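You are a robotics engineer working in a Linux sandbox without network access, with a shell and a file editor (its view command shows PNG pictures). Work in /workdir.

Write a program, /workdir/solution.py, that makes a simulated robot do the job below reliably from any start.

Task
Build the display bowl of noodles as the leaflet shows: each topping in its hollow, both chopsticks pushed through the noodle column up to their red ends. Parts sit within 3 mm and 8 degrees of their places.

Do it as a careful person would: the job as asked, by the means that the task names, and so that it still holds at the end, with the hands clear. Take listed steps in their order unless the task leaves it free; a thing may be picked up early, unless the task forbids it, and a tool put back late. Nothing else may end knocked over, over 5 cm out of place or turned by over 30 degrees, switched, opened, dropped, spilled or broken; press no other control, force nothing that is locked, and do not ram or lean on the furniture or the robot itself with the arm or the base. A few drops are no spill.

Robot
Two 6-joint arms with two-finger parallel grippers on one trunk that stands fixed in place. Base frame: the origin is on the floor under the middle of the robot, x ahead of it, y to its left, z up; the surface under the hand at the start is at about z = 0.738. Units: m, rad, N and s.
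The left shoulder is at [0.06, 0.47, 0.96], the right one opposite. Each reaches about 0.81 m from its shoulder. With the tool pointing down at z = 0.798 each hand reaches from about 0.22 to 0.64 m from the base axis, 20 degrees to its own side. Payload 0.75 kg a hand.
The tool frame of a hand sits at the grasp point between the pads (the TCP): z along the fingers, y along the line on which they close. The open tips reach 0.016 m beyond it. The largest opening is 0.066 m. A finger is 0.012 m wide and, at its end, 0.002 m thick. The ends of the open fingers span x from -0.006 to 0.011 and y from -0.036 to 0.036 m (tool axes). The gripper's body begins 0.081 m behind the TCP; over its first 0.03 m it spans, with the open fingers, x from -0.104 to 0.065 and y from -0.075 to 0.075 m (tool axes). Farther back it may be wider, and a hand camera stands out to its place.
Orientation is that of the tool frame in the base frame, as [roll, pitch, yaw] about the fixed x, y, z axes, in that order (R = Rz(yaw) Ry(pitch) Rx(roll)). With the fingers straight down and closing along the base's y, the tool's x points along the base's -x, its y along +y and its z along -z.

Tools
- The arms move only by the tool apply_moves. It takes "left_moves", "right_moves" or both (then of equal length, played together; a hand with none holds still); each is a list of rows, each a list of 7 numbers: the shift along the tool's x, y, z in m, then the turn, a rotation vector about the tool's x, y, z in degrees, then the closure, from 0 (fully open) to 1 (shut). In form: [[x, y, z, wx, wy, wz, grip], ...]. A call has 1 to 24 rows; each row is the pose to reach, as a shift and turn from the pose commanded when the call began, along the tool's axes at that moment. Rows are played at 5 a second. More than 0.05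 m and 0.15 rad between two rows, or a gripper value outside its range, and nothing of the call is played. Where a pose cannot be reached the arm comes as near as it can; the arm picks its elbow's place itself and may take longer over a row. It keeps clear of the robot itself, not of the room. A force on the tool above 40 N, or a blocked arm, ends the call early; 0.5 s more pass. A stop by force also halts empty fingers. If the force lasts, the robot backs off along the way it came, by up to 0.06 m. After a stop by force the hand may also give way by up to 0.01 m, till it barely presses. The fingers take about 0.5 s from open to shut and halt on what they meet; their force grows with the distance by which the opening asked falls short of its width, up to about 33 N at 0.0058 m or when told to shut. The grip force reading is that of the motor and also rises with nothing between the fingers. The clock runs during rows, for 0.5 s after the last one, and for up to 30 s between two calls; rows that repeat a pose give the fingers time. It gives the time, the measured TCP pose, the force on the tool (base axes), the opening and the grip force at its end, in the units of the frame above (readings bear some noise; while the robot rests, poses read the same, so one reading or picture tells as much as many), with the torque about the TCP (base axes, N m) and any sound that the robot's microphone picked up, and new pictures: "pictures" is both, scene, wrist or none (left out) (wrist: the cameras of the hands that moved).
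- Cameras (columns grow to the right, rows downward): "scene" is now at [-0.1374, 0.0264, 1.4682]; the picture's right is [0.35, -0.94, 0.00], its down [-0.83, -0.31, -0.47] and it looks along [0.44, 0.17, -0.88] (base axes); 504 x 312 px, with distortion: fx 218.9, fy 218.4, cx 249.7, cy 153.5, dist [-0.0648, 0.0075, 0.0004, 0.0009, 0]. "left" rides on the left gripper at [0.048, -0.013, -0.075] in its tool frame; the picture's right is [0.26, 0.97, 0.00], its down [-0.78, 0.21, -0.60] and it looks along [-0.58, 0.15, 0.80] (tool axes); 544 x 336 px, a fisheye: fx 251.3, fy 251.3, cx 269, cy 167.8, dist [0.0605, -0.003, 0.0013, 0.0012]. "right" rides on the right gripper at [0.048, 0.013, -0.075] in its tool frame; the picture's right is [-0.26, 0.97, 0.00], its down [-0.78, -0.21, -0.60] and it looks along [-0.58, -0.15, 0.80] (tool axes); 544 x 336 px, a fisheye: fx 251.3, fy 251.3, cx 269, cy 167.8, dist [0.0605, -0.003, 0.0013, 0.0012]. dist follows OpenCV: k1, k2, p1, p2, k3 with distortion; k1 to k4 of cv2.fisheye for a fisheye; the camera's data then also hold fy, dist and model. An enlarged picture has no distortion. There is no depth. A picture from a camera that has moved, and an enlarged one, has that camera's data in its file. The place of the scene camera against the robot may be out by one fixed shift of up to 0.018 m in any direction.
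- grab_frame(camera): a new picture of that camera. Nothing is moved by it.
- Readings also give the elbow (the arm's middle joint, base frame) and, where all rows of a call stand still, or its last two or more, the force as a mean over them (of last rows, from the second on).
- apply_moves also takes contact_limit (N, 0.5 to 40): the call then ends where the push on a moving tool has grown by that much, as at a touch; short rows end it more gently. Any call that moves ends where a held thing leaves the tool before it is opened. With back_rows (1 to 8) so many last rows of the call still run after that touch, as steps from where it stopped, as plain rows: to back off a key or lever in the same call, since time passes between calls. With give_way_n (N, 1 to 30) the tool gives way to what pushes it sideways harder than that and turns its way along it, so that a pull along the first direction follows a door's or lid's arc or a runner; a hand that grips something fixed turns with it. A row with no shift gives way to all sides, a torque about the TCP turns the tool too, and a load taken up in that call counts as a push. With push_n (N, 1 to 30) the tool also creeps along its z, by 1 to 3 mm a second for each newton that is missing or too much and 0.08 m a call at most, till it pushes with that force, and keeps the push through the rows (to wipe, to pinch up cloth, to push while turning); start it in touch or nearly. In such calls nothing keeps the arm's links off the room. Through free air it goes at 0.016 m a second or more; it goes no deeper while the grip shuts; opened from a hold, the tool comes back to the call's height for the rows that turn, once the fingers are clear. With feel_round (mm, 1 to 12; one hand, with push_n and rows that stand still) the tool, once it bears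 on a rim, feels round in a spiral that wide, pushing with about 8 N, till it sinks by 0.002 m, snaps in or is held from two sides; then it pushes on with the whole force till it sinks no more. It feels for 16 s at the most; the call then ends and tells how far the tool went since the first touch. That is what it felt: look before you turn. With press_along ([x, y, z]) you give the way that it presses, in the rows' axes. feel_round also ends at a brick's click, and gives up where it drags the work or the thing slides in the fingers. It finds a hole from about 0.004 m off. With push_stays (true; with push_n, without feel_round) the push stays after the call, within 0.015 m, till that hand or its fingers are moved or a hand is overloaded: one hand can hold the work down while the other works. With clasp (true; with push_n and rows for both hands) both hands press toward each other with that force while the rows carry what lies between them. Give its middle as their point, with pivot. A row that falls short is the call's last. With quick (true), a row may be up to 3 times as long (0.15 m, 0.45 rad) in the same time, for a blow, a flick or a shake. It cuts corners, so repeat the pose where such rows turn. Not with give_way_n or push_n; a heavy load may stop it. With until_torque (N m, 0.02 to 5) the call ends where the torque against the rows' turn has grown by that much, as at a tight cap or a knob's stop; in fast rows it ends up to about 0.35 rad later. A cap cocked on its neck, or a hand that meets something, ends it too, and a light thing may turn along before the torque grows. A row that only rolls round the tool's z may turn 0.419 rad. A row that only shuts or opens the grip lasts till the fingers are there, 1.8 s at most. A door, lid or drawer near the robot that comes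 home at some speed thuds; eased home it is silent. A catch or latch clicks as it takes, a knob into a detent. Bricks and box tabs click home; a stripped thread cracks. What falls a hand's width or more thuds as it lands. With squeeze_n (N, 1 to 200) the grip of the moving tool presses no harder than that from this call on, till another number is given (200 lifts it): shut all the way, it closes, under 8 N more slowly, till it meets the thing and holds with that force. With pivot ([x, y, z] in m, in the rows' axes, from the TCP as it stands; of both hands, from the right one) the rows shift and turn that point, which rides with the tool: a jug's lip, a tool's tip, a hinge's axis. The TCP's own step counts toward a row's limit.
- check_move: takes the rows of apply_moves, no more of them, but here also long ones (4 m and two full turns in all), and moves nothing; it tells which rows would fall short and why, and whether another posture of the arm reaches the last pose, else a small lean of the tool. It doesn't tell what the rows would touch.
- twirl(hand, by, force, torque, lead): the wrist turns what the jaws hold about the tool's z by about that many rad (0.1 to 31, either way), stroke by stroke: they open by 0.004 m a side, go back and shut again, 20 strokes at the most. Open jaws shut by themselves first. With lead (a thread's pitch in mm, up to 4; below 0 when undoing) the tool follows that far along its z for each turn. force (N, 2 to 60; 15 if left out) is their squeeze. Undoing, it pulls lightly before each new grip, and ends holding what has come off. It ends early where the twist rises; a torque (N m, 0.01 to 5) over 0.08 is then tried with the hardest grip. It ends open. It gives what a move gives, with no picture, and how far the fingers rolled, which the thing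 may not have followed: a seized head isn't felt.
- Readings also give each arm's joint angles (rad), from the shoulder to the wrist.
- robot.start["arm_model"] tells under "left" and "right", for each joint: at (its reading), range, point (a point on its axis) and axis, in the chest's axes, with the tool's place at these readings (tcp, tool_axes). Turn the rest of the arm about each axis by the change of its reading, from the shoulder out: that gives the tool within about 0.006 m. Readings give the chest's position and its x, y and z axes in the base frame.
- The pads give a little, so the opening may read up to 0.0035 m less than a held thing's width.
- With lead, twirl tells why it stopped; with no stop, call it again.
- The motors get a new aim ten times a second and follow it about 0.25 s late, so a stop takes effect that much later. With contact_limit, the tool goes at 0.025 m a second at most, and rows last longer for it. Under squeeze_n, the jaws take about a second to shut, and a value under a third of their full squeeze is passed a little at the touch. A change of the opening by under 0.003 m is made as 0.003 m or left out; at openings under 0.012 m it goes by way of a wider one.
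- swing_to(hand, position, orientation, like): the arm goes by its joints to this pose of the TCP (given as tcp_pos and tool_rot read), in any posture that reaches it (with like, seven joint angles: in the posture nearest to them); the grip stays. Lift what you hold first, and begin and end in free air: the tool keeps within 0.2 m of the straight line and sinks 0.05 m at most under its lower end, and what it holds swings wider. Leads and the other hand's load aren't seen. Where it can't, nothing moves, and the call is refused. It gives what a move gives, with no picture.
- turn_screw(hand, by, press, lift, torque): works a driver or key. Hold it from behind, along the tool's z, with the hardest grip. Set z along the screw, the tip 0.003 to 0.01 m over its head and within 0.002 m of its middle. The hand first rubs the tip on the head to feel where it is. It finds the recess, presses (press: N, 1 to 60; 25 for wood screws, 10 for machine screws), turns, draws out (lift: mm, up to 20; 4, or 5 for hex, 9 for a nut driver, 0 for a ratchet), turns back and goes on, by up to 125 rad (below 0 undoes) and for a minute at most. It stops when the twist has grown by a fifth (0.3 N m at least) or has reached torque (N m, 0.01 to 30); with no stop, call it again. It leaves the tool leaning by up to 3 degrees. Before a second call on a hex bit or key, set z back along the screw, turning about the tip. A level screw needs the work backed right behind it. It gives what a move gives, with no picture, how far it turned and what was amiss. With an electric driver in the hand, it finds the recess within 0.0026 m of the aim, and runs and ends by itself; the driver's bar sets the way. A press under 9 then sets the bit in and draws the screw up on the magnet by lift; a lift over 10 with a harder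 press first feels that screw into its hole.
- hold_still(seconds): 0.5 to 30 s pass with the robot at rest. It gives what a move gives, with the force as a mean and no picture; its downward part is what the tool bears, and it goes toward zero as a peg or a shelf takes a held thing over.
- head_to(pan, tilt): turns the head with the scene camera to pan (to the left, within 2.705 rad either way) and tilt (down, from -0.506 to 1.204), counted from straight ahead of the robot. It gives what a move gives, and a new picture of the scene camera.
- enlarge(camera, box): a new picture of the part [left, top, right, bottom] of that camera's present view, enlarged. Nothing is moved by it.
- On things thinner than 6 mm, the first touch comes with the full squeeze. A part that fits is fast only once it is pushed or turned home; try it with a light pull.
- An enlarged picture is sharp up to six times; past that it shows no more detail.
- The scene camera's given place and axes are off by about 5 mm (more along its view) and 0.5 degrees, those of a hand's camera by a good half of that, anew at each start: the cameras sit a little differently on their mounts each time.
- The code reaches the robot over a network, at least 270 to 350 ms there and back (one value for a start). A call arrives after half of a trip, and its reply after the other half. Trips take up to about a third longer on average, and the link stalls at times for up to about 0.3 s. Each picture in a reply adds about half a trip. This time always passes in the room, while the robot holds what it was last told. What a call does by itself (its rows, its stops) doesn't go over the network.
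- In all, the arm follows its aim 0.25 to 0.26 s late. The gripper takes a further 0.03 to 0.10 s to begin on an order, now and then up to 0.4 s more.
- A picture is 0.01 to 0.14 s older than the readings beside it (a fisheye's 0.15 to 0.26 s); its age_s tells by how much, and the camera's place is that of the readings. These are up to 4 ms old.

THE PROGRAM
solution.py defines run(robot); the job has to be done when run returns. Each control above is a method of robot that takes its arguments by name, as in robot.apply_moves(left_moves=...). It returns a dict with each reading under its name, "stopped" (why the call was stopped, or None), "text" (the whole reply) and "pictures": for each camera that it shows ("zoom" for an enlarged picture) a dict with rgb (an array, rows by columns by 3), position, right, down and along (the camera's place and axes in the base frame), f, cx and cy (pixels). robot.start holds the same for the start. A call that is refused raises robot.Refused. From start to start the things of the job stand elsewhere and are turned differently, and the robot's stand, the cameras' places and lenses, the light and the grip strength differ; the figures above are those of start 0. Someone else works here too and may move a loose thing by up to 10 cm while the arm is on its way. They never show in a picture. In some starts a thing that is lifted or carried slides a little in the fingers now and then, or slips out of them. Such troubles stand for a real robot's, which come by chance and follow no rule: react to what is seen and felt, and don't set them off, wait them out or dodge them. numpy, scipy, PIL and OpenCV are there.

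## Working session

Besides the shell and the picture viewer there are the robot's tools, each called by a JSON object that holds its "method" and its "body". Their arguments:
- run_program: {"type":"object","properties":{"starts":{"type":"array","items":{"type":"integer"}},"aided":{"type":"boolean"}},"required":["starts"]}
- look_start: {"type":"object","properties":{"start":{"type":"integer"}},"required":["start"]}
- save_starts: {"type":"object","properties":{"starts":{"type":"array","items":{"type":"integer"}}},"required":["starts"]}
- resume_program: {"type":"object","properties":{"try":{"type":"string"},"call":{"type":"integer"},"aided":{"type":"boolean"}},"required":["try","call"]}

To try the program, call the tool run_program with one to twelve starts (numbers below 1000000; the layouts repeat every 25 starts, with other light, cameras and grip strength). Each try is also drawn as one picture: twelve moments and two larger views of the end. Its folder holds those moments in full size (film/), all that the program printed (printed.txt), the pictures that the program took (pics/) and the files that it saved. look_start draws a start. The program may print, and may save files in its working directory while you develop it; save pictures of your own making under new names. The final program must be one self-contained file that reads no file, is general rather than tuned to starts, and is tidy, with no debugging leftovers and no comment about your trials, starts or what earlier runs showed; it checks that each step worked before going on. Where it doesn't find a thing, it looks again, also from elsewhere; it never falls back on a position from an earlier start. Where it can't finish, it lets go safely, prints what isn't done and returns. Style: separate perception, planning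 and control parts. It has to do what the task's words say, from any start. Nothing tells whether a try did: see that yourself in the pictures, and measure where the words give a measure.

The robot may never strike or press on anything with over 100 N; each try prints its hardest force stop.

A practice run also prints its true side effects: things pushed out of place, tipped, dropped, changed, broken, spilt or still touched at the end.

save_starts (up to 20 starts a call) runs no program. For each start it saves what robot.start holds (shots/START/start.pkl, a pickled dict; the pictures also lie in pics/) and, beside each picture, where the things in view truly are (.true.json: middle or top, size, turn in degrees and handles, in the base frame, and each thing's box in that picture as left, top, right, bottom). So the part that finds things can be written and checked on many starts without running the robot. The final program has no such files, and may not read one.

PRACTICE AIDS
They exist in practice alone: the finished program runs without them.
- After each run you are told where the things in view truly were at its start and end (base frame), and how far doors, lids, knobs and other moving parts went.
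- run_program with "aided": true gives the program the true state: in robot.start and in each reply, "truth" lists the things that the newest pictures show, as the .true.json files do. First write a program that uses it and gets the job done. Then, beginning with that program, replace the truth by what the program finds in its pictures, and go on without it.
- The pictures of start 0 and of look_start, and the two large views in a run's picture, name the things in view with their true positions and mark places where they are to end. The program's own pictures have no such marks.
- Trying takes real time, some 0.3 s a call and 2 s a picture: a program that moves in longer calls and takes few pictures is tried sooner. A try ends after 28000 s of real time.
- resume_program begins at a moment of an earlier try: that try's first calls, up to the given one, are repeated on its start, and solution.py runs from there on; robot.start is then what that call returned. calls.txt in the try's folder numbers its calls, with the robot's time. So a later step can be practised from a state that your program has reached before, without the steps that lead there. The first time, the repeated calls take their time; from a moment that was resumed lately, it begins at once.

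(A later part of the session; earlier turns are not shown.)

```bash
cd /workdir && cat src/42_*.py src/46_*.py src/50_*.py src/60_*.py
```

```text
# ======================================================================================
# Planning: which hand takes a part, and how
# ======================================================================================

PITCHES = np.arange(-50, 51, 10) * DEG
PLATFORM_EDGE = 0.215


@dataclass
class Hold:
    """The tool's pose in a part's frame, the part's width between the fingers, and a cost."""
    tool: np.ndarray
    width: float
    cost: float = 0.0


@dataclass
class Transfer:
    """A part's way to a goal, which is in a seat or else on the table."""
    side: str
    thing: Thing
    hold: Hold
    opening: float
    goal: np.ndarray
    seat: Seat
    cost: float


@lru_cache(maxsize=None)
def holds_of(kind):
    holds = []
    for direction, half_turn, pitch in itertools.product(kind.grips, (0, np.pi), PITCHES):
        across = heading(direction)
        spans = kind.outline @ across[:2] * MM
        point = np.array([kind.grip_at[0], 0, kind.grip_at[1] + 4 * MM * abs(np.sin(pitch)) * (kind in TOPPINGS)])
        point += across * ((spans.min() + spans.max()) / 2 - point @ across)
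        rotation = about(2, direction + half_turn - np.pi / 2) @ about(1, np.pi + pitch)
        by_its_ends = kind in (EGG, BAMBOO) and direction == 0
        holds.append(Hold(pose_of(point, rotation) @ pose_of(-PAD), np.ptp(spans), 1.5 * by_its_ends))
    return holds


def release_opening(width):
    return max(width + 4 * MM, 13 * MM)


def posture_costs(model, tools):
    """How awkward tool poses are for an arm; infinite where it cannot take them."""
    joints = model.joints(tools)
    slack = np.minimum(joints - JOINT_LOW, JOINT_HIGH - joints)
    read = forward(model.side, joints)
    from_shoulder = length(read[..., :2, 3] - SHOULDER[model.side][:2])
    camera_down = -(tools[..., :3, :3] @ unit(PAD - model.mount[:3, 3]))[..., 2]
    costs = (np.clip(1 - slack / [0.3, 0.15, 0.5, 0.3, 0.25, 0.2], 0, 1) ** 2).sum(-1) * 3
    costs += 4 * (1 + tools[..., 2, 2]) + 3 * np.clip(0.85 - camera_down, 0, 1) + 0.3 * joints[..., 3] ** 2
    costs += np.clip((0.23 - from_shoulder) / 0.03, 0, 3) + np.clip((PLATFORM_EDGE + 0.01 - read[..., 0, 3]) / 0.02, 0, 2)
    return np.where(slack.min(-1) > 0.02, costs, np.inf)


def free_spots(scene, side, thing):
    """Two spots on the table, handy for an arm and apart from each other, with room for a part."""
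    spots = np.array(list(itertools.product(np.arange(0.27, 0.62, 0.015), np.arange(-0.6, 0.61, 0.015))))
    rooms = [inside_by(scene.top, spots)] + [each.distance(spots) for each in scene.loose if each is not thing]
    rooms += [length(spots - middle) - BOWL_RADIUS - 30 * MM for middle in [scene.bowl[:2, 3], *scene.bowl_way]]
    room = np.min(rooms, 0) - thing.kind.radius
    costs = np.clip(60 * MM - room, 0, None) / (12 * MM) + length(spots - thing.pose[:2, 3]) / 0.25
    costs += ((length(spots - SHOULDER[side][:2]) - 0.39) / 0.08) ** 2 + np.where(room < 22 * MM, np.inf, 0)
    first = costs.argmin()
    second = (costs + 100 * (length(spots - spots[first]) < 0.1)).argmin()
    return [spots[index] for index in (first, second) if np.isfinite(costs[index])]


class Planner:
    """Weighs the ways of moving parts, in the scene as it is known when the planner is made."""
    FINGER_MARGINS = (6 * MM, 3.5 * MM, 1.5 * MM)
    TIGHTNESS = np.array([0.0, 0.7, 2.5, np.inf])
    SEAT_WEIGHT = 1.5
    DETOUR = 5.0

    def __init__(self, scene, models):
        self.scene, self.models = scene, models
        self._reliefs = {}

    def reliefs(self, thing, middle):
        key = (thing, *np.round(middle[:2], 3))
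        if key not in self._reliefs:
            solids, floor = self.scene.solids([thing]), self.scene.table
            self._reliefs[key] = [Relief(solids, floor, middle, 0.26, 4 * MM, 9 * MM)] + [
                Relief(solids, floor, middle, 0.07, 1 * MM, margin) for margin in self.FINGER_MARGINS]
        return self._reliefs[key]

    def costs(self, side, thing, poses, openings, approach):
        """The cost of each hold of a part at each of some poses that lie at one spot."""
        model = self.models[side]
        tools = np.asarray(poses)[:, None] @ np.array([hold.tool for hold in holds_of(thing.kind)])
        costs = np.maximum(posture_costs(model, tools), 0.5 * posture_costs(model, shifted(tools, approach)))
        if np.isinf(costs).all():
            return costs
        coarse, *fine = self.reliefs(thing, (tools[..., :3, :3] @ PAD + tools[..., :3, 3]).mean((0, 1)))
        sizes = np.broadcast_to(np.round(np.asarray(openings) / MM).astype(int), costs.shape)
        for size in np.unique(sizes):
            chosen = (sizes == size) & np.isfinite(costs)
            _, first, back = np.unique(np.round(tools[chosen], 5) + 0.0, True, True, axis=0)
            distinct = tools[chosen][first]
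            touching = sum(relief.lift(distinct, fingertip_points(size)) > -1.5 * MM for relief in fine)
            low = np.clip(coarse.lift(distinct, hand_points(side, size)) / (12 * MM) + 1.4, 0, None)
            costs[chosen] += (self.TIGHTNESS[touching] + np.where(low < 1, low, np.inf))[back.ravel()]
        return costs

    def pick_costs(self, side, thing, poses):
        """The cost of each hold of a part at each of some poses, and how far to open for it."""
        holds = holds_of(thing.kind)
        wide, narrow = ([min(hold.width + more, FULL_OPENING) for hold in holds] for more in (16 * MM, 9 * MM))
        roomy, tight = (self.costs(side, thing, poses, each, UP * thing.kind.hover) for each in (wide, narrow))
        return np.minimum(roomy, tight + 1) + [hold.cost for hold in holds], np.where(roomy < tight + 1, wide, narrow)

    def seat_costs(self, side, thing, seat):
        """The poses in which a part fills a seat, and the cost of each hold at each of them."""
        home, holds = self.scene.host_of(seat) @ seat.home, holds_of(seat.kind)
        poses = [home @ flat_pose(0, 0, 0, k * 2 * np.pi / seat.kind.turns) for k in range(seat.kind.turns)]
        approach = home[:3, :3] @ seat.way * (seat.depth + 20 * MM)
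        costs = self.costs(side, thing, poses, [release_opening(hold.width) for hold in holds], approach)
        cameras = np.array([hold.tool for hold in holds]) @ self.models[side].mount
        in_sight = (unit(seat.lead - cameras[:, :3, 3]) * cameras[:, :3, 2]).sum(1) > np.cos(31 * DEG)
        if seat.kind is CHOPSTICK:
            in_sight &= cameras[:, :3, 2] @ -seat.way > 0.85
        return poses, self.SEAT_WEIGHT * np.where(in_sight, costs, np.inf)

    def transfers(self, thing, seats, sides=SIDES):
        """The ways of taking a part to one of some seats or, with none given, aside; the best first.

        Where no hold suits both ends, the part is put down on the way to be taken anew.
        """
        found, holds = [], holds_of(thing.kind)
        for side in sides:
            (picks,), (openings,) = self.pick_costs(side, thing, [thing.pose])
            if np.isinf(picks).all():
                continue
            ends = [(seat, *self.seat_costs(side, thing, seat)) for seat in seats]
            onward = np.min([costs.min(0) for _, _, costs in ends] or [np.zeros(len(holds))], 0)
            if not seats or (picks + onward).min() > picks.min() + onward.min() + self.DETOUR:
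                ends += [(None, *end) for end in self.stops(side, thing, onward)]
            for seat, poses, costs in ends:
                totals = picks + costs.min(0)
                found += [Transfer(side, thing, holds[k], openings[k], poses[costs[:, k].argmin()], seat, totals[k])
                          for k in np.flatnonzero(np.isfinite(totals))]
        return sorted(found, key=lambda transfer: transfer.cost)

    def stops(self, side, thing, onward):
        """Poses on the table, and the cost of each hold there with that of the best way onward."""
        for spot in free_spots(self.scene, side, thing) if thing.kind.stands_free else []:
            poses = [flat_pose(*spot, self.scene.table, k * np.pi / 8) for k in range(16)]
            costs, _ = self.pick_costs(side, thing, poses)
            yield poses, costs + (costs + onward).min(1, keepdims=True) + self.DETOUR
# ======================================================================================
# Planning: the last millimetres into a hollow
# ======================================================================================

def entry_poses(seat, outward, attempt):
    """Poses about a hollow's mouth that dip a part's low side in, draw it to the wall and set it upright."""
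    kind = seat.kind
    low = outward[:2] * (-1) ** attempt
    low = np.sign(low) if len(kind.outline) <= 8 else unit(low)
    slope = np.clip(unit(low) * 1.2 / np.abs(kind.outline).max(0), -0.06, 0.06)
    stages = [(-1.2, 4.5, 1), (-1.2, 1.5, 1), (-1.2, -1, 1), (-1.2, -2.5, 1), (1.0, -2.5, 1), (2.5, -2.5, 1), (-0.5, -3, 1),
              (2.0, -3.5, 1), (1.5, -4.5, 0.5), (0.5, -6, 0), (0, -8, 0)]
    return [pose_of(np.r_[low * ahead, height] * MM, turn(np.r_[-slope[1], slope[0], 0] * share)) for ahead, height, share in stages]


# ======================================================================================
# Control: one arm
# ======================================================================================

def lag(side, joints, ways):
    """How far the joints stay from their aim after moving the given ways, each from -1 to 1."""
    lever = weight_levers(side, joints)[..., 1:2]
    sag = np.array([0, 2, 8, 0, 0, 0]) + lever * [0, 51.5, 0, 0, 0, 0]
    friction = np.array([3, 5, 7, 4, 4, 4]) + lever * [0, 23.5, 0, 0, 0, 0]
    return (sag - ways * friction) / 1000


def park_pose(side):
    return tool_pose([0.25, -0.55 * MIRROR[side], 1.05], 0)


class Arm:
    """Moves an arm along paths of joint angles, ahead of its friction and sag."""
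    ROW_SHIFT, ROW_TURN, ROWS = 40 * MM, 0.13, 24

    def __init__(self, robot, side):
        self.robot, self.side = robot, side
        self.model = ArmModel(side, inverse(read_tool(robot.start, side)) @ told_pose(robot.start['pictures'][side]))
        self.grip = 0.0
        self.ways = np.zeros(6)
        self.parked = True
        pose = park_pose(side)
        self.read(robot.swing_to(hand=side, position=pose[:3, 3].tolist(),
                                 orientation=Rotation.from_matrix(pose[:3, :3]).as_euler('xyz').tolist()))
        self.aim, self.wish = backward(side, pose), self.joints

    def read(self, reply):
        self.reply = reply
        self.joints = backward(self.side, read_tool(reply, self.side))
        self.opening = reply[self.side + '_gripper_width']

    @property
    def tool(self):
        return self.model.tool(self.joints)

    def rows(self, aims):
        steps = inverse(forward(self.side, self.aim)) @ forward(self.side, aims)
        return np.c_[steps[:, :3, 3], turn_vector(steps) / DEG, np.full(len(aims), self.grip)].tolist()

    def play(self, aims, **options):
        """Plays aims for the joints as rows; gives what cut them short, if anything did."""
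        reply = self.robot.apply_moves(**{self.side + '_moves': self.rows(np.array(aims))}, pictures='none', **options)
        self.read(reply)
        self.aim = aims[-1]
        cut = reply['stopped'] or next((key for key in reply if 'out of reach' in key), None)
        if cut:
            self.aim = self.wish = self.joints
            self.ways = np.zeros(6)
        return cut

    def follow(self, path, speed=1.0, free=True):
        """Moves along a path; in free air, where the joints come to rest tells where their aim is."""
        self.parked = False
        path = np.vstack([self.joints if free else self.wish, path])
        tools = forward(self.side, path)
        steps = inverse(tools[:-1]) @ tools[1:]
        sizes = np.maximum(length(steps[:, :3, 3]) / (self.ROW_SHIFT - 8 * MM), length(turn_vector(steps)) / self.ROW_TURN)
        run = np.r_[0, np.cumsum(sizes / speed + 1e-9)]
        ends = np.linspace(0, run[-1], int(run[-1] / (self.ROWS - 5)) + 2)
        for begin, end in zip(ends, ends[1:]):
            count = int(np.ceil(end - begin)) + 2 * (end - begin > 0.5)
            pace = np.minimum(np.minimum(np.arange(count) + 1, count - np.arange(count)), 2.5)
            marks = np.r_[begin, begin + (end - begin) * np.cumsum(pace) / pace.sum()]
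            self.trace(np.array([np.interp(marks, run, angles) for angles in path.T]).T)
        if free:
            self.aim = self.aim + 0.8 * (self.joints - self.wish) * (np.abs(self.ways) == 1)

    def trace(self, points):
        """Moves from the first of some joint angles through the others, one to a row."""
        aims = []
        for before, point in zip(points, points[1:]):
            self.ways = np.clip(self.ways + (point - before) / 0.0008, -1, 1)
            aims.append(point - lag(self.side, point, self.ways))
        self.wish = points[-1]
        aims = self.spaced(aims)
        for first in range(0, len(aims), self.ROWS):
            cut = self.play(aims[first:first + self.ROWS])
            if cut:
                raise Halt(cut)

    def spaced(self, aims):
        """Aims with more of them put in where two lie too far apart for a row."""
        spaced = [self.aim]
        for aim in aims:
            step = step_between(*forward(self.side, [spaced[-1], aim]))
            count = int(max(length(step[:3]) / 0.048, length(step[3:]) / 0.145)) + 1
            spaced += list(np.linspace(spaced[-1], aim, count + 1)[1:])
        return spaced[1:]

    def line(self, goals, speed=0.5, free=True):
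        """Moves the tool in straight lines through goals."""
        goals = [self.tool if free else self.model.tool(self.wish)] + list(goals)
        tools = [blend(a, b, share) for a, b in zip(goals, goals[1:]) for share in np.linspace(0, 1, 9)[1:]]
        self.follow(self.model.joints(np.array(tools)), speed, free)

    def settle(self, goal, point, across=0.5 * MM, height=1.5 * MM, tries=4):
        """Brings a point that rides with the tool to where the goal has it.

        The wrist makes the last correction across, as its steps are the finest.
        """
        for _ in range(tries):
            miss = moved(goal, point) - moved(self.tool, point)
            if length(miss[:2]) < across and abs(miss[2]) < height:
                return True
            joints = self.model.joints(goal)
            if abs(miss[2]) < height and length(miss[:2]) < 3 * MM:
                joints = self.by_wrist(goal, point)
            self.follow([np.where(np.abs(joints - self.joints) > 0.001, joints, self.joints)])
        return False

    def by_wrist(self, goal, point):
        """The joint angles at which the wrist alone has brought a point over its place."""
        def misses(wrist):
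            tool = self.model.tool(np.r_[self.joints[:3], wrist])
            return np.r_[(moved(tool, point) - moved(goal, point))[:2] / MM, turn_vector(tool @ inverse(goal)) / (2 * DEG)]

        return np.r_[self.joints[:3], least_squares(misses, self.joints[3:]).x]

    def press(self, goals):
        """Aims the tool at goals, one to a row, while it may touch something."""
        self.trace(np.vstack([self.wish, self.model.joints(np.array(goals))]))

    def relax(self):
        """Takes the aim back to where the joints are."""
        self.wish, self.ways = self.joints, np.zeros(6)
        self.play(self.spaced([self.wish - lag(self.side, self.wish, self.ways)]))

    def open_to(self, opening):
        grip = float(np.clip(1 - opening / FULL_OPENING, 0, 1))
        if abs(grip - self.grip) > 0.03:
            self.grip = grip
            self.play([self.aim] * 2)

    def shut(self):
        self.grip = 1.0
        self.play([self.aim] * 3)
# ======================================================================================
# The job
# ======================================================================================

class Job:
    """Goes through the leaflet's steps, and sorts out what goes wrong on the way."""

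    def __init__(self, robot):
        self.hands = Hands(robot)
        self.scene = self.hands.scene

    def planner(self):
        return Planner(self.scene, self.hands.models)

    def build(self):
        hands = self.hands
        hands.head.survey(self.scene)
        for side in SIDES:
            hands.use(side)
            hands.calibrate()
        self.search(KINDS)
        self.persist(self.bring_bowl)
        for step in STEPS:
            while any(seat.kind in step and seat not in self.scene.seated for seat in SEATS):
                self.persist(self.fill, self.next_seat(step))
        hands.park()

    def persist(self, action, *arguments):
        """Tries an action until it works, and takes stock after each trouble."""
        for left in reversed(range(6)):
            try:
                return action(*arguments)
            except Trouble as trouble:
                print(f'Trouble: {trouble}')
                if not left:
                    raise
                self.take_stock()

    def take_stock(self):
        hands = self.hands
        hands.held = None
        hands.arm.relax()
        hands.arm.open_to(hands.arm.opening + 12 * MM)
        hands.park()
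        hands.head.survey(self.scene)

    def search(self, kinds):
        """Looks with the hands where the head could not see, while things of some kinds are missing."""
        scene = self.scene
        while any(scene.missing(kind) > 0 for kind in kinds) and len(scene.unseen):
            near = length(scene.unseen[:, None] - scene.unseen) < 70 * MM
            near = near[(near @ np.where(inside_by(scene.top, scene.unseen) > 0, 1, 0.3)).argmax()]
            target, scene.unseen = scene.unseen[near].mean(0), scene.unseen[~near]
            self.hands.inspect(target)

    def bring_bowl(self):
        """Clears the way, and draws the bowl to where both hands reach all its hollows."""
        scene, hands = self.scene, self.hands
        goal = bowl_goal(scene)
        if bowl_misses(scene.bowl, goal) < 1:
            return
        scene.bowl_way = list(np.linspace(scene.bowl[:2, 3], goal, 5))
        for thing in in_bowls_way(scene, goal):
            ways = self.planner().transfers(thing, [])
            if ways:
                self.move(ways[0], [])
        scene.bowl_way = []
        for _ in range(8):
            stroke = next_stroke(scene, hands.models, goal) if bowl_misses(scene.bowl, goal) > 1 else None
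            if stroke is None:
                break
            hands.drag(stroke)
            hands.park()
            hands.head.find_bowl(scene)

    def best_transfer(self, planner, seat):
        ways = [way for thing in self.scene.loose if thing.kind is seat.kind for way in planner.transfers(thing, [seat])[:1]]
        return min(ways, key=lambda way: way.cost, default=None)

    def next_seat(self, step):
        """The open seat of a step that is hardest to fill, or the lower hole of the column."""
        seats, planner = [seat for seat in SEATS if seat.kind in step and seat not in self.scene.seated], self.planner()
        if CHOPSTICK in step:
            return seats[0]
        return max(seats, key=lambda seat: getattr(self.best_transfer(planner, seat), 'cost', -1))

    def fill(self, seat):
        for _ in range(4):
            self.search([seat.kind])
            transfer = self.best_transfer(self.planner(), seat)
            if transfer is None:
                raise Trouble(f'no hand can bring a {seat.kind.name} to its place')
            self.move(transfer, [seat])
            if seat in self.scene.seated:
                return
        raise Trouble(f'no hold of the {seat.kind.name} suits its place')

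    def move(self, transfer, seats):
        """Carries out a transfer, which is planned anew once the hand has seen the part from near."""
        hands = self.hands
        hands.approach(transfer)
        ways = self.planner().transfers(transfer.thing, seats, [transfer.side])
        if not ways:
            raise Trouble(f'the {transfer.thing.kind.name} cannot be taken as it lies')
        here = inverse(hands.arm.tool) @ transfer.thing.pose
        transfer = min(ways, key=lambda way: way.cost + length(turn_vector(here @ way.hold.tool)))
        hands.pick(transfer)
        if transfer.seat is None:
            hands.put_down(transfer.goal)
        elif transfer.seat.kind is CHOPSTICK:
            hands.thread(transfer.seat)
        else:
            hands.insert(transfer.seat, transfer.goal)
```

```bash
cd /workdir && cat src/55_*.py; cat exp/x5.py; cat exp/x4.py
```

```text
# ======================================================================================
# Control: both hands, guided by their cameras
# ======================================================================================

STILL_BOWL_ERROR = [0.6 * MM] * 3 + [0.2 * DEG] * 3
BOWL_ERROR = [2 * MM, 2 * MM, 0.6 * MM, 0.2 * DEG, 0.2 * DEG, 1 * DEG]
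PART_ERROR = [2 * MM, 2 * MM, 2 * MM, 1.5 * DEG, 1.5 * DEG, 1e3]


class Hands:
    """Takes, puts down and seats parts, and keeps the scene and the arms' models up to date."""

    def __init__(self, robot):
        self.arms = {side: Arm(robot, side) for side in SIDES}
        self.models = {side: arm.model for side, arm in self.arms.items()}
        self.eyes = {side: HandEye(robot, arm) for side, arm in self.arms.items()}
        self.head = Head(robot)
        self.scene = self.head.first_look()
        self.calibration = Calibration(self.models, self.head.pose[:3, 3])
        self.side = SIDES[0]
        self.held = None

    @property
    def arm(self):
        return self.arms[self.side]

    @property
    def eye(self):
        return self.eyes[self.side]

    @property
    def part(self):
        """The pose of the held part."""
        return self.arm.tool @ self.held.pose

    def carrying(self, pose):
        """The tool's pose at which the held part has a pose."""
        return pose @ inverse(self.held.pose)

    def use(self, side):
        """Goes on with a hand, once the other one is out of the way."""
        if side != self.side:
            self.park()
        self.side = side

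    def park(self):
        if not self.arm.parked:
            self.travel(park_pose(self.side), 25 * MM)
            self.arm.parked = True

    def travel(self, goal, margin=14 * MM):
        """Takes the hand over all obstacles to a goal."""
        arm, size = self.arm, round(self.arm.opening / MM)
        points = [hand_points(self.side, size), fingertip_points(size)[::5]]
        if self.held is not None:
            points.append(moved(self.held.pose, self.held.kind.shape.skin))
        arm.follow(travel_path(arm.model, arm.joints, goal, table_relief(self.scene, margin), np.vstack(points), margin))

    def calibrate(self):
        """Looks at the bowl from several sides to learn the arm's errors."""
        eye, scene = self.eye, self.scene
        fingers_found, sightings = False, 0
        for goal in varied_viewpoints(self.arm.model, table_relief(scene, 35 * MM), scene.bowl[:3, 3], 8):
            self.travel(goal, 45 * MM)
            fingers_found = fingers_found or eye.find_fingers()
            view = eye.look(moved(scene.bowl, at_height(ring(NOODLE_RADIUS), 0)))
            fit = eye.find_bowl(view, self.head.noodles, scene, 25 * MM if sightings else 45 * MM)
            if fit is not None:
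                self.sight(view, fit.pose, scene.bowl, STILL_BOWL_ERROR)
                sightings += 1
            if fingers_found and sightings >= 4:
                return
        raise Trouble(f'the {self.side} camera does not show the bowl and the fingers')

    def sight(self, view, seen, known, error):
        """Lets a sighting improve the arm's model; gives what was seen as the new model has it."""
        sighting = self.eye.sighting(view, seen, known, error)
        self.calibration.add(sighting)
        view.pose = self.arm.model.camera(sighting.joints)
        return view.pose @ sighting.in_camera

    def inspect(self, target):
        """Looks at the table around a target with the hand that sees it best."""
        relief = table_relief(self.scene, 25 * MM)
        views = [(costs[0], side, tools[0]) for side in SIDES
                 for tools, costs in [viewpoints(self.models[side], relief, target, 60 * MM)] if len(tools)]
        if views:
            _, side, tool = min(views, key=lambda each: each[0])
            self.use(side)
            self.arm.open_to(FULL_OPENING)
            self.travel(tool, 30 * MM)
            view = self.eye.look(target + at_height(ring(0.13), 0))
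            with suppress(Trouble):
                update_scene(self.scene, TableMap(view, self.scene.table, self.scene.top, self.scene.solids()))

    def approach(self, transfer):
        """Brings a hand over a part and finds exactly where the part stands."""
        self.use(transfer.side)
        thing = transfer.thing
        self.arm.open_to(transfer.opening)
        self.travel(shifted(thing.pose @ transfer.hold.tool, UP * thing.kind.hover))
        view = self.eye.look(bounds(thing.kind.shape, thing.pose, 14 * MM))
        fit = self.eye.find_standing(view, thing, self.scene, 16 * MM)
        if fit.support < 0.5:
            self.scene.loose.remove(thing)
            raise Trouble(f'the {thing.kind.name} is not where it was')
        seen = self.sight(view, fit.pose, thing.pose, PART_ERROR)
        thing.pose = flat_pose(*seen[:2, 3], (seen[2, 3] + thing.pose[2, 3]) / 2, yaw_of(seen))

    def pick(self, transfer):
        """Takes hold of the part that the hand is over."""
        arm, thing = self.arm, transfer.thing
        grasp = thing.pose @ transfer.hold.tool
        above = shifted(grasp, UP * (thing.kind.hover - 12 * MM))
        arm.open_to(transfer.opening)
        if length(turn_vector(grasp @ inverse(arm.tool))) > 15 * DEG:
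            self.travel(above)
        arm.settle(above, PAD, 2 * MM, 15 * MM)
        arm.line([grasp], 0.3)
        if length(moved(arm.tool, PAD) - moved(grasp, PAD)) > 6 * MM:
            raise Trouble(f'the fingers met something at the {thing.kind.name}')
        arm.settle(grasp, PAD, 1.2 * MM, 1.5 * MM, 3)
        short = (inverse(grasp) @ arm.tool)[:3, 3] * [1, 0, 1]
        arm.shut()
        if abs(arm.opening - transfer.hold.width + 1 * MM) > min(3 * MM, transfer.hold.width / 2):
            raise Trouble(f'the fingers did not get the {thing.kind.name}')
        self.scene.loose.remove(thing)
        self.held = Thing(thing.kind, inverse(transfer.hold.tool @ pose_of(short)))

    def look_at_held(self, *around):
        """A view of the part in the fingers, and of some points around it."""
        kind = self.held.kind
        near = np.minimum(kind.shape.corners, [kind.grip_at[0] + 50 * MM, np.inf, kind.grip_at[1] + 12 * MM])
        return self.eye.look(np.vstack([moved(self.part, box_corners(near.min(0) - 5 * MM, near.max(0) + 5 * MM)), *around]))

    def find_held(self, views):
        """Notes how the part sits in the fingers."""
        part = Thing(self.held.kind, self.part)
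        fit = self.eye.find_held(views, part.kind, part.pose, 4 * MM, self.scene.screen(part))
        if fit.support < 0.35:
            raise Trouble(f'the {part.kind.name} does not show in the fingers')
        self.held.pose = inverse(self.arm.tool) @ fit.pose

    def bowl_in(self, view, things):
        """The bowl's pose as a view of the hand's camera, or else a wider one, shows it past some things."""
        fit = self.eye.find_bowl(view, self.head.noodles, self.scene, 3.5 * MM, things, True)
        if fit is None:
            view = self.eye.look(moved(self.scene.bowl, at_height(ring(NOODLE_RADIUS), 0)))
        for reach in (3.5 * MM, 10 * MM, 30 * MM):
            fit = fit or self.eye.find_bowl(view, self.head.noodles, self.scene, reach, things, True)
        if fit is None:
            raise Trouble('the bowl is not where it was')
        return fit.pose

    def surface_around(self, pose):
        return np.r_[pose[:2, 3], self.scene.bowl[2, 3]] + at_height(ring(55 * MM), 0)

    def let_go(self):
        """Opens the fingers and lifts them clear; gives the part as it was left."""
        arm, kind = self.arm, self.held.kind
        arm.relax()
        thing, self.held = Thing(kind, self.part), None
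        arm.open_to(release_opening(arm.opening + 1 * MM))
        arm.line([shifted(arm.tool, UP * (kind.hover - 5 * MM))])
        return thing

    def put_down(self, goal):
        self.travel(self.carrying(shifted(goal, UP * 20 * MM)))
        self.find_held([self.look_at_held()])
        self.arm.line([self.carrying(shifted(goal, UP * z * MM)) for z in (6, -3)], 0.2, False)
        thing = self.let_go()
        thing.pose = flat_pose(*thing.pose[:2, 3], goal[2, 3], yaw_of(thing.pose))
        self.scene.loose.append(thing)

    def look_at_hollow(self, seat):
        """Finds the held part and the bowl under it; gives the pose of the hollow's mouth."""
        scene = self.scene
        view = self.look_at_held(self.surface_around(self.part))
        self.find_held([view])
        bowl = self.bowl_in(view, [Thing(seat.kind, self.part)])
        if apart(bowl, scene.bowl, NOODLE_RADIUS) < 3 * MM:
            bowl = self.sight(view, bowl, scene.bowl, BOWL_ERROR)
        else:
            scene.bowl = flat_pose(*bowl[:2, 3], scene.bowl[2, 3], yaw_of(bowl))
        return replace(scene, bowl=bowl).host_of(seat) @ seat.mouth

    def enter(self, seat, mouth, attempt):
        """Tries to work the held part into a hollow's mouth; tells whether it sank."""
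        arm = self.arm
        outward = unit((mouth[:3, 3] - SHOULDER[self.side]) * [1, 1, 0]) @ mouth[:3, :3]
        first, *others = [self.carrying(mouth @ pose) for pose in entry_poses(seat, outward, attempt)]
        arm.line([first], 0.3)
        arm.settle(first, self.held.pose[:3, 3], 0.8 * MM, 1.5 * MM, 3)
        arm.press(others)
        return (inverse(mouth) @ self.part)[2, 3] < (-3.8 if attempt < 2 else -3) * MM

    def insert(self, seat, goal):
        """Puts the held part into its hollow, and lets go."""
        arm = self.arm
        turned = inverse(self.scene.host_of(seat) @ seat.home) @ goal
        self.travel(self.carrying(shifted(goal, UP * (seat.depth + 22 * MM))))
        for attempt in range(8):
            mouth = self.look_at_hollow(seat) @ turned
            if self.enter(seat, mouth, attempt):
                break
            arm.line([shifted(arm.tool, UP * 12 * MM)])
        else:
            raise Trouble(f'the {seat.kind.name} does not go in')
        if seat.depth > 6 * MM:
            arm.line([self.carrying(mouth @ pose_of(-UP * (seat.depth + 5 * MM)))], 0.1, False)
        self.let_go()
        self.confirm(seat, turned)

    def look_in_bowl(self, thing):
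        """A view of a thing in the bowl, with the camera placed by the noodles that it shows."""
        view = self.eye.look(np.vstack([bounds(thing.kind.shape, thing.pose, 5 * MM), self.surface_around(thing.pose)]))
        view.pose = self.scene.bowl @ inverse(self.bowl_in(view, [])) @ view.pose
        return view

    def confirm(self, seat, turned):
        """Looks from two sides whether a part sits in its hollow; notes how it sits or else where it lies."""
        scene, arm = self.scene, self.arm
        home = scene.host_of(seat) @ seat.home @ turned
        thing = Thing(seat.kind, home)
        scene.loose.append(thing)
        views = [self.look_in_bowl(thing)]
        self.travel(second_viewpoint(arm.model, table_relief(scene, 10 * MM), arm.tool, thing.middle), 8 * MM)
        views.append(self.look_in_bowl(thing))
        fit = find_seated(views, seat, home, scene.screen(thing)).unless(find_askew(views, thing, scene.screen(thing)))
        thing.pose = fit.pose
        if fit.support < 0.45 or not seat.holds(inverse(home) @ fit.pose):
            raise Trouble(f'the {seat.kind.name} does not sit in its hollow')
        scene.loose.remove(thing)
        scene.seated[seat] = inverse(scene.bowl) @ fit.pose @ inverse(turned)

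    def watch_column(self, seat):
        """The head's view of the column and a chopstick, and the column's pose in it."""
        arm, scene = self.arm, self.scene
        sticks = [Thing(CHOPSTICK, self.part)] if self.held else []
        points = [bounds(COLUMN.shape, scene.host_of(seat), 8 * MM), bounds(CHOPSTICK.shape, scene.host_of(seat) @ seat.home, 12 * MM)]
        view = self.head.look(np.vstack(points), [(solid, arm.tool) for solid in fingers(arm.opening) + hand_body(self.side)])
        return view, find_column(view, scene, sticks)

    def look_at_hole(self, seat):
        """Finds the held chopstick before its hole, which the fingers hide from the hand's camera but not from the head.

        Gives the pose of the mouth as the hand has it, and the column's pose as the head has it.
        """
        near = self.look_at_held()
        mouth = replace(self.scene, bowl=self.bowl_in(near, [Thing(CHOPSTICK, self.part)])).host_of(seat) @ seat.mouth
        far, column = self.watch_column(seat)
        far.pose = shifted(far.pose, moved(mouth, seat.lead) - moved(column @ seat.mouth, seat.lead))
        self.find_held([near, far])
        return mouth, column

    def thread(self, seat):
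        """Pushes the held chopstick through the column up to its red end, and lets go."""
        def at(depth):
            return self.carrying(mouth @ pose_of(-seat.way * depth))

        def reached():
            return -(inverse(mouth) @ self.part)[:3, 3] @ seat.way

        def push(depth):
            """Pushes to a depth; gives how deep the chopstick got, as the column may give way."""
            arm.line([at(depth)], 0.12, False)
            gave = moved(inverse(column @ seat.mouth) @ self.watch_column(seat)[1] @ seat.mouth, seat.lead) - seat.lead
            return reached() + gave @ seat.way

        arm, mouth = self.arm, self.scene.host_of(seat) @ seat.mouth
        self.travel(at(-20 * MM))
        for _ in range(8):
            arm.line([at(-7 * MM)], 0.3)
            mouth, column = self.look_at_hole(seat)
            arm.settle(at(-3 * MM), moved(self.held.pose, seat.lead), 0.9 * MM, 0.8 * MM, 6)
            if push(6 * MM) > 3 * MM:
                break
        else:
            raise Trouble('the chopstick does not go in')
        depth = seat.depth
        for _ in range(4):
            gap = seat.depth - push(depth + 1 * MM)
            if gap < 0.7 * MM:
                break
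            depth += min(gap, 5 * MM)
        self.let_go()
        self.confirm_threaded(seat)

    def confirm_threaded(self, seat):
        """Looks whether a chopstick is in up to its red end; notes how it sits or else where it lies."""
        scene = self.scene
        self.park()
        self.head.find_bowl(scene)
        view, column = self.watch_column(seat)
        scene.seated[SOCKET] = inverse(scene.bowl) @ column
        fit = find_threaded(view, scene, column @ seat.home)
        if fit.support < 0.45:
            raise Trouble('the chopstick is not in the column')
        if (inverse(column @ seat.home) @ fit.pose)[0, 3] > 1.5 * MM:
            scene.loose.append(Thing(CHOPSTICK, fit.pose))
            raise Trouble('the chopstick is not in up to its red end')
        scene.seated[seat] = inverse(scene.bowl) @ fit.pose

    def drag(self, stroke):
        """Takes the bowl by its rim and draws it along a stroke."""
        self.use(stroke.side)
        arm, tools = self.arm, stroke.poses @ stroke.tool
        arm.open_to(RIM_OPENING)
        self.travel(shifted(tools[0], UP * 35 * MM))
        arm.line([tools[0]], 0.3)
        if not arm.settle(tools[0], PAD, 2.5 * MM, 2 * MM, 3):
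            raise Trouble('the fingers met something at the rim')
        arm.shut()
        if abs(arm.opening - RIM_WIDTH) > 5 * MM:
            raise Trouble('the fingers did not get the rim')
        self.scene.bowl = stroke.poses[-1]
        arm.line(tools[1:], 0.45, False)
        arm.relax()
        arm.open_to(RIM_OPENING)
        arm.line([shifted(arm.tool, UP * 35 * MM)])
def experiment(robot):
    n, job, more = undump('/workdir/runs/018_start17/snap408.pkl', robot); robot.n = n
    job.hands.head.lens = undump('/workdir/shots/17/start.pkl')['pictures']['scene']
    def stop(job): raise SystemError('stop at first trouble')
    Job.take_stock = stop
    for step in STEPS:
        while any(seat.kind in step and seat not in job.scene.seated for seat in SEATS):
            job.persist(job.fill, job.next_seat(step))
    job.hands.park()
def experiment(robot):
    Job(robot).build()
```

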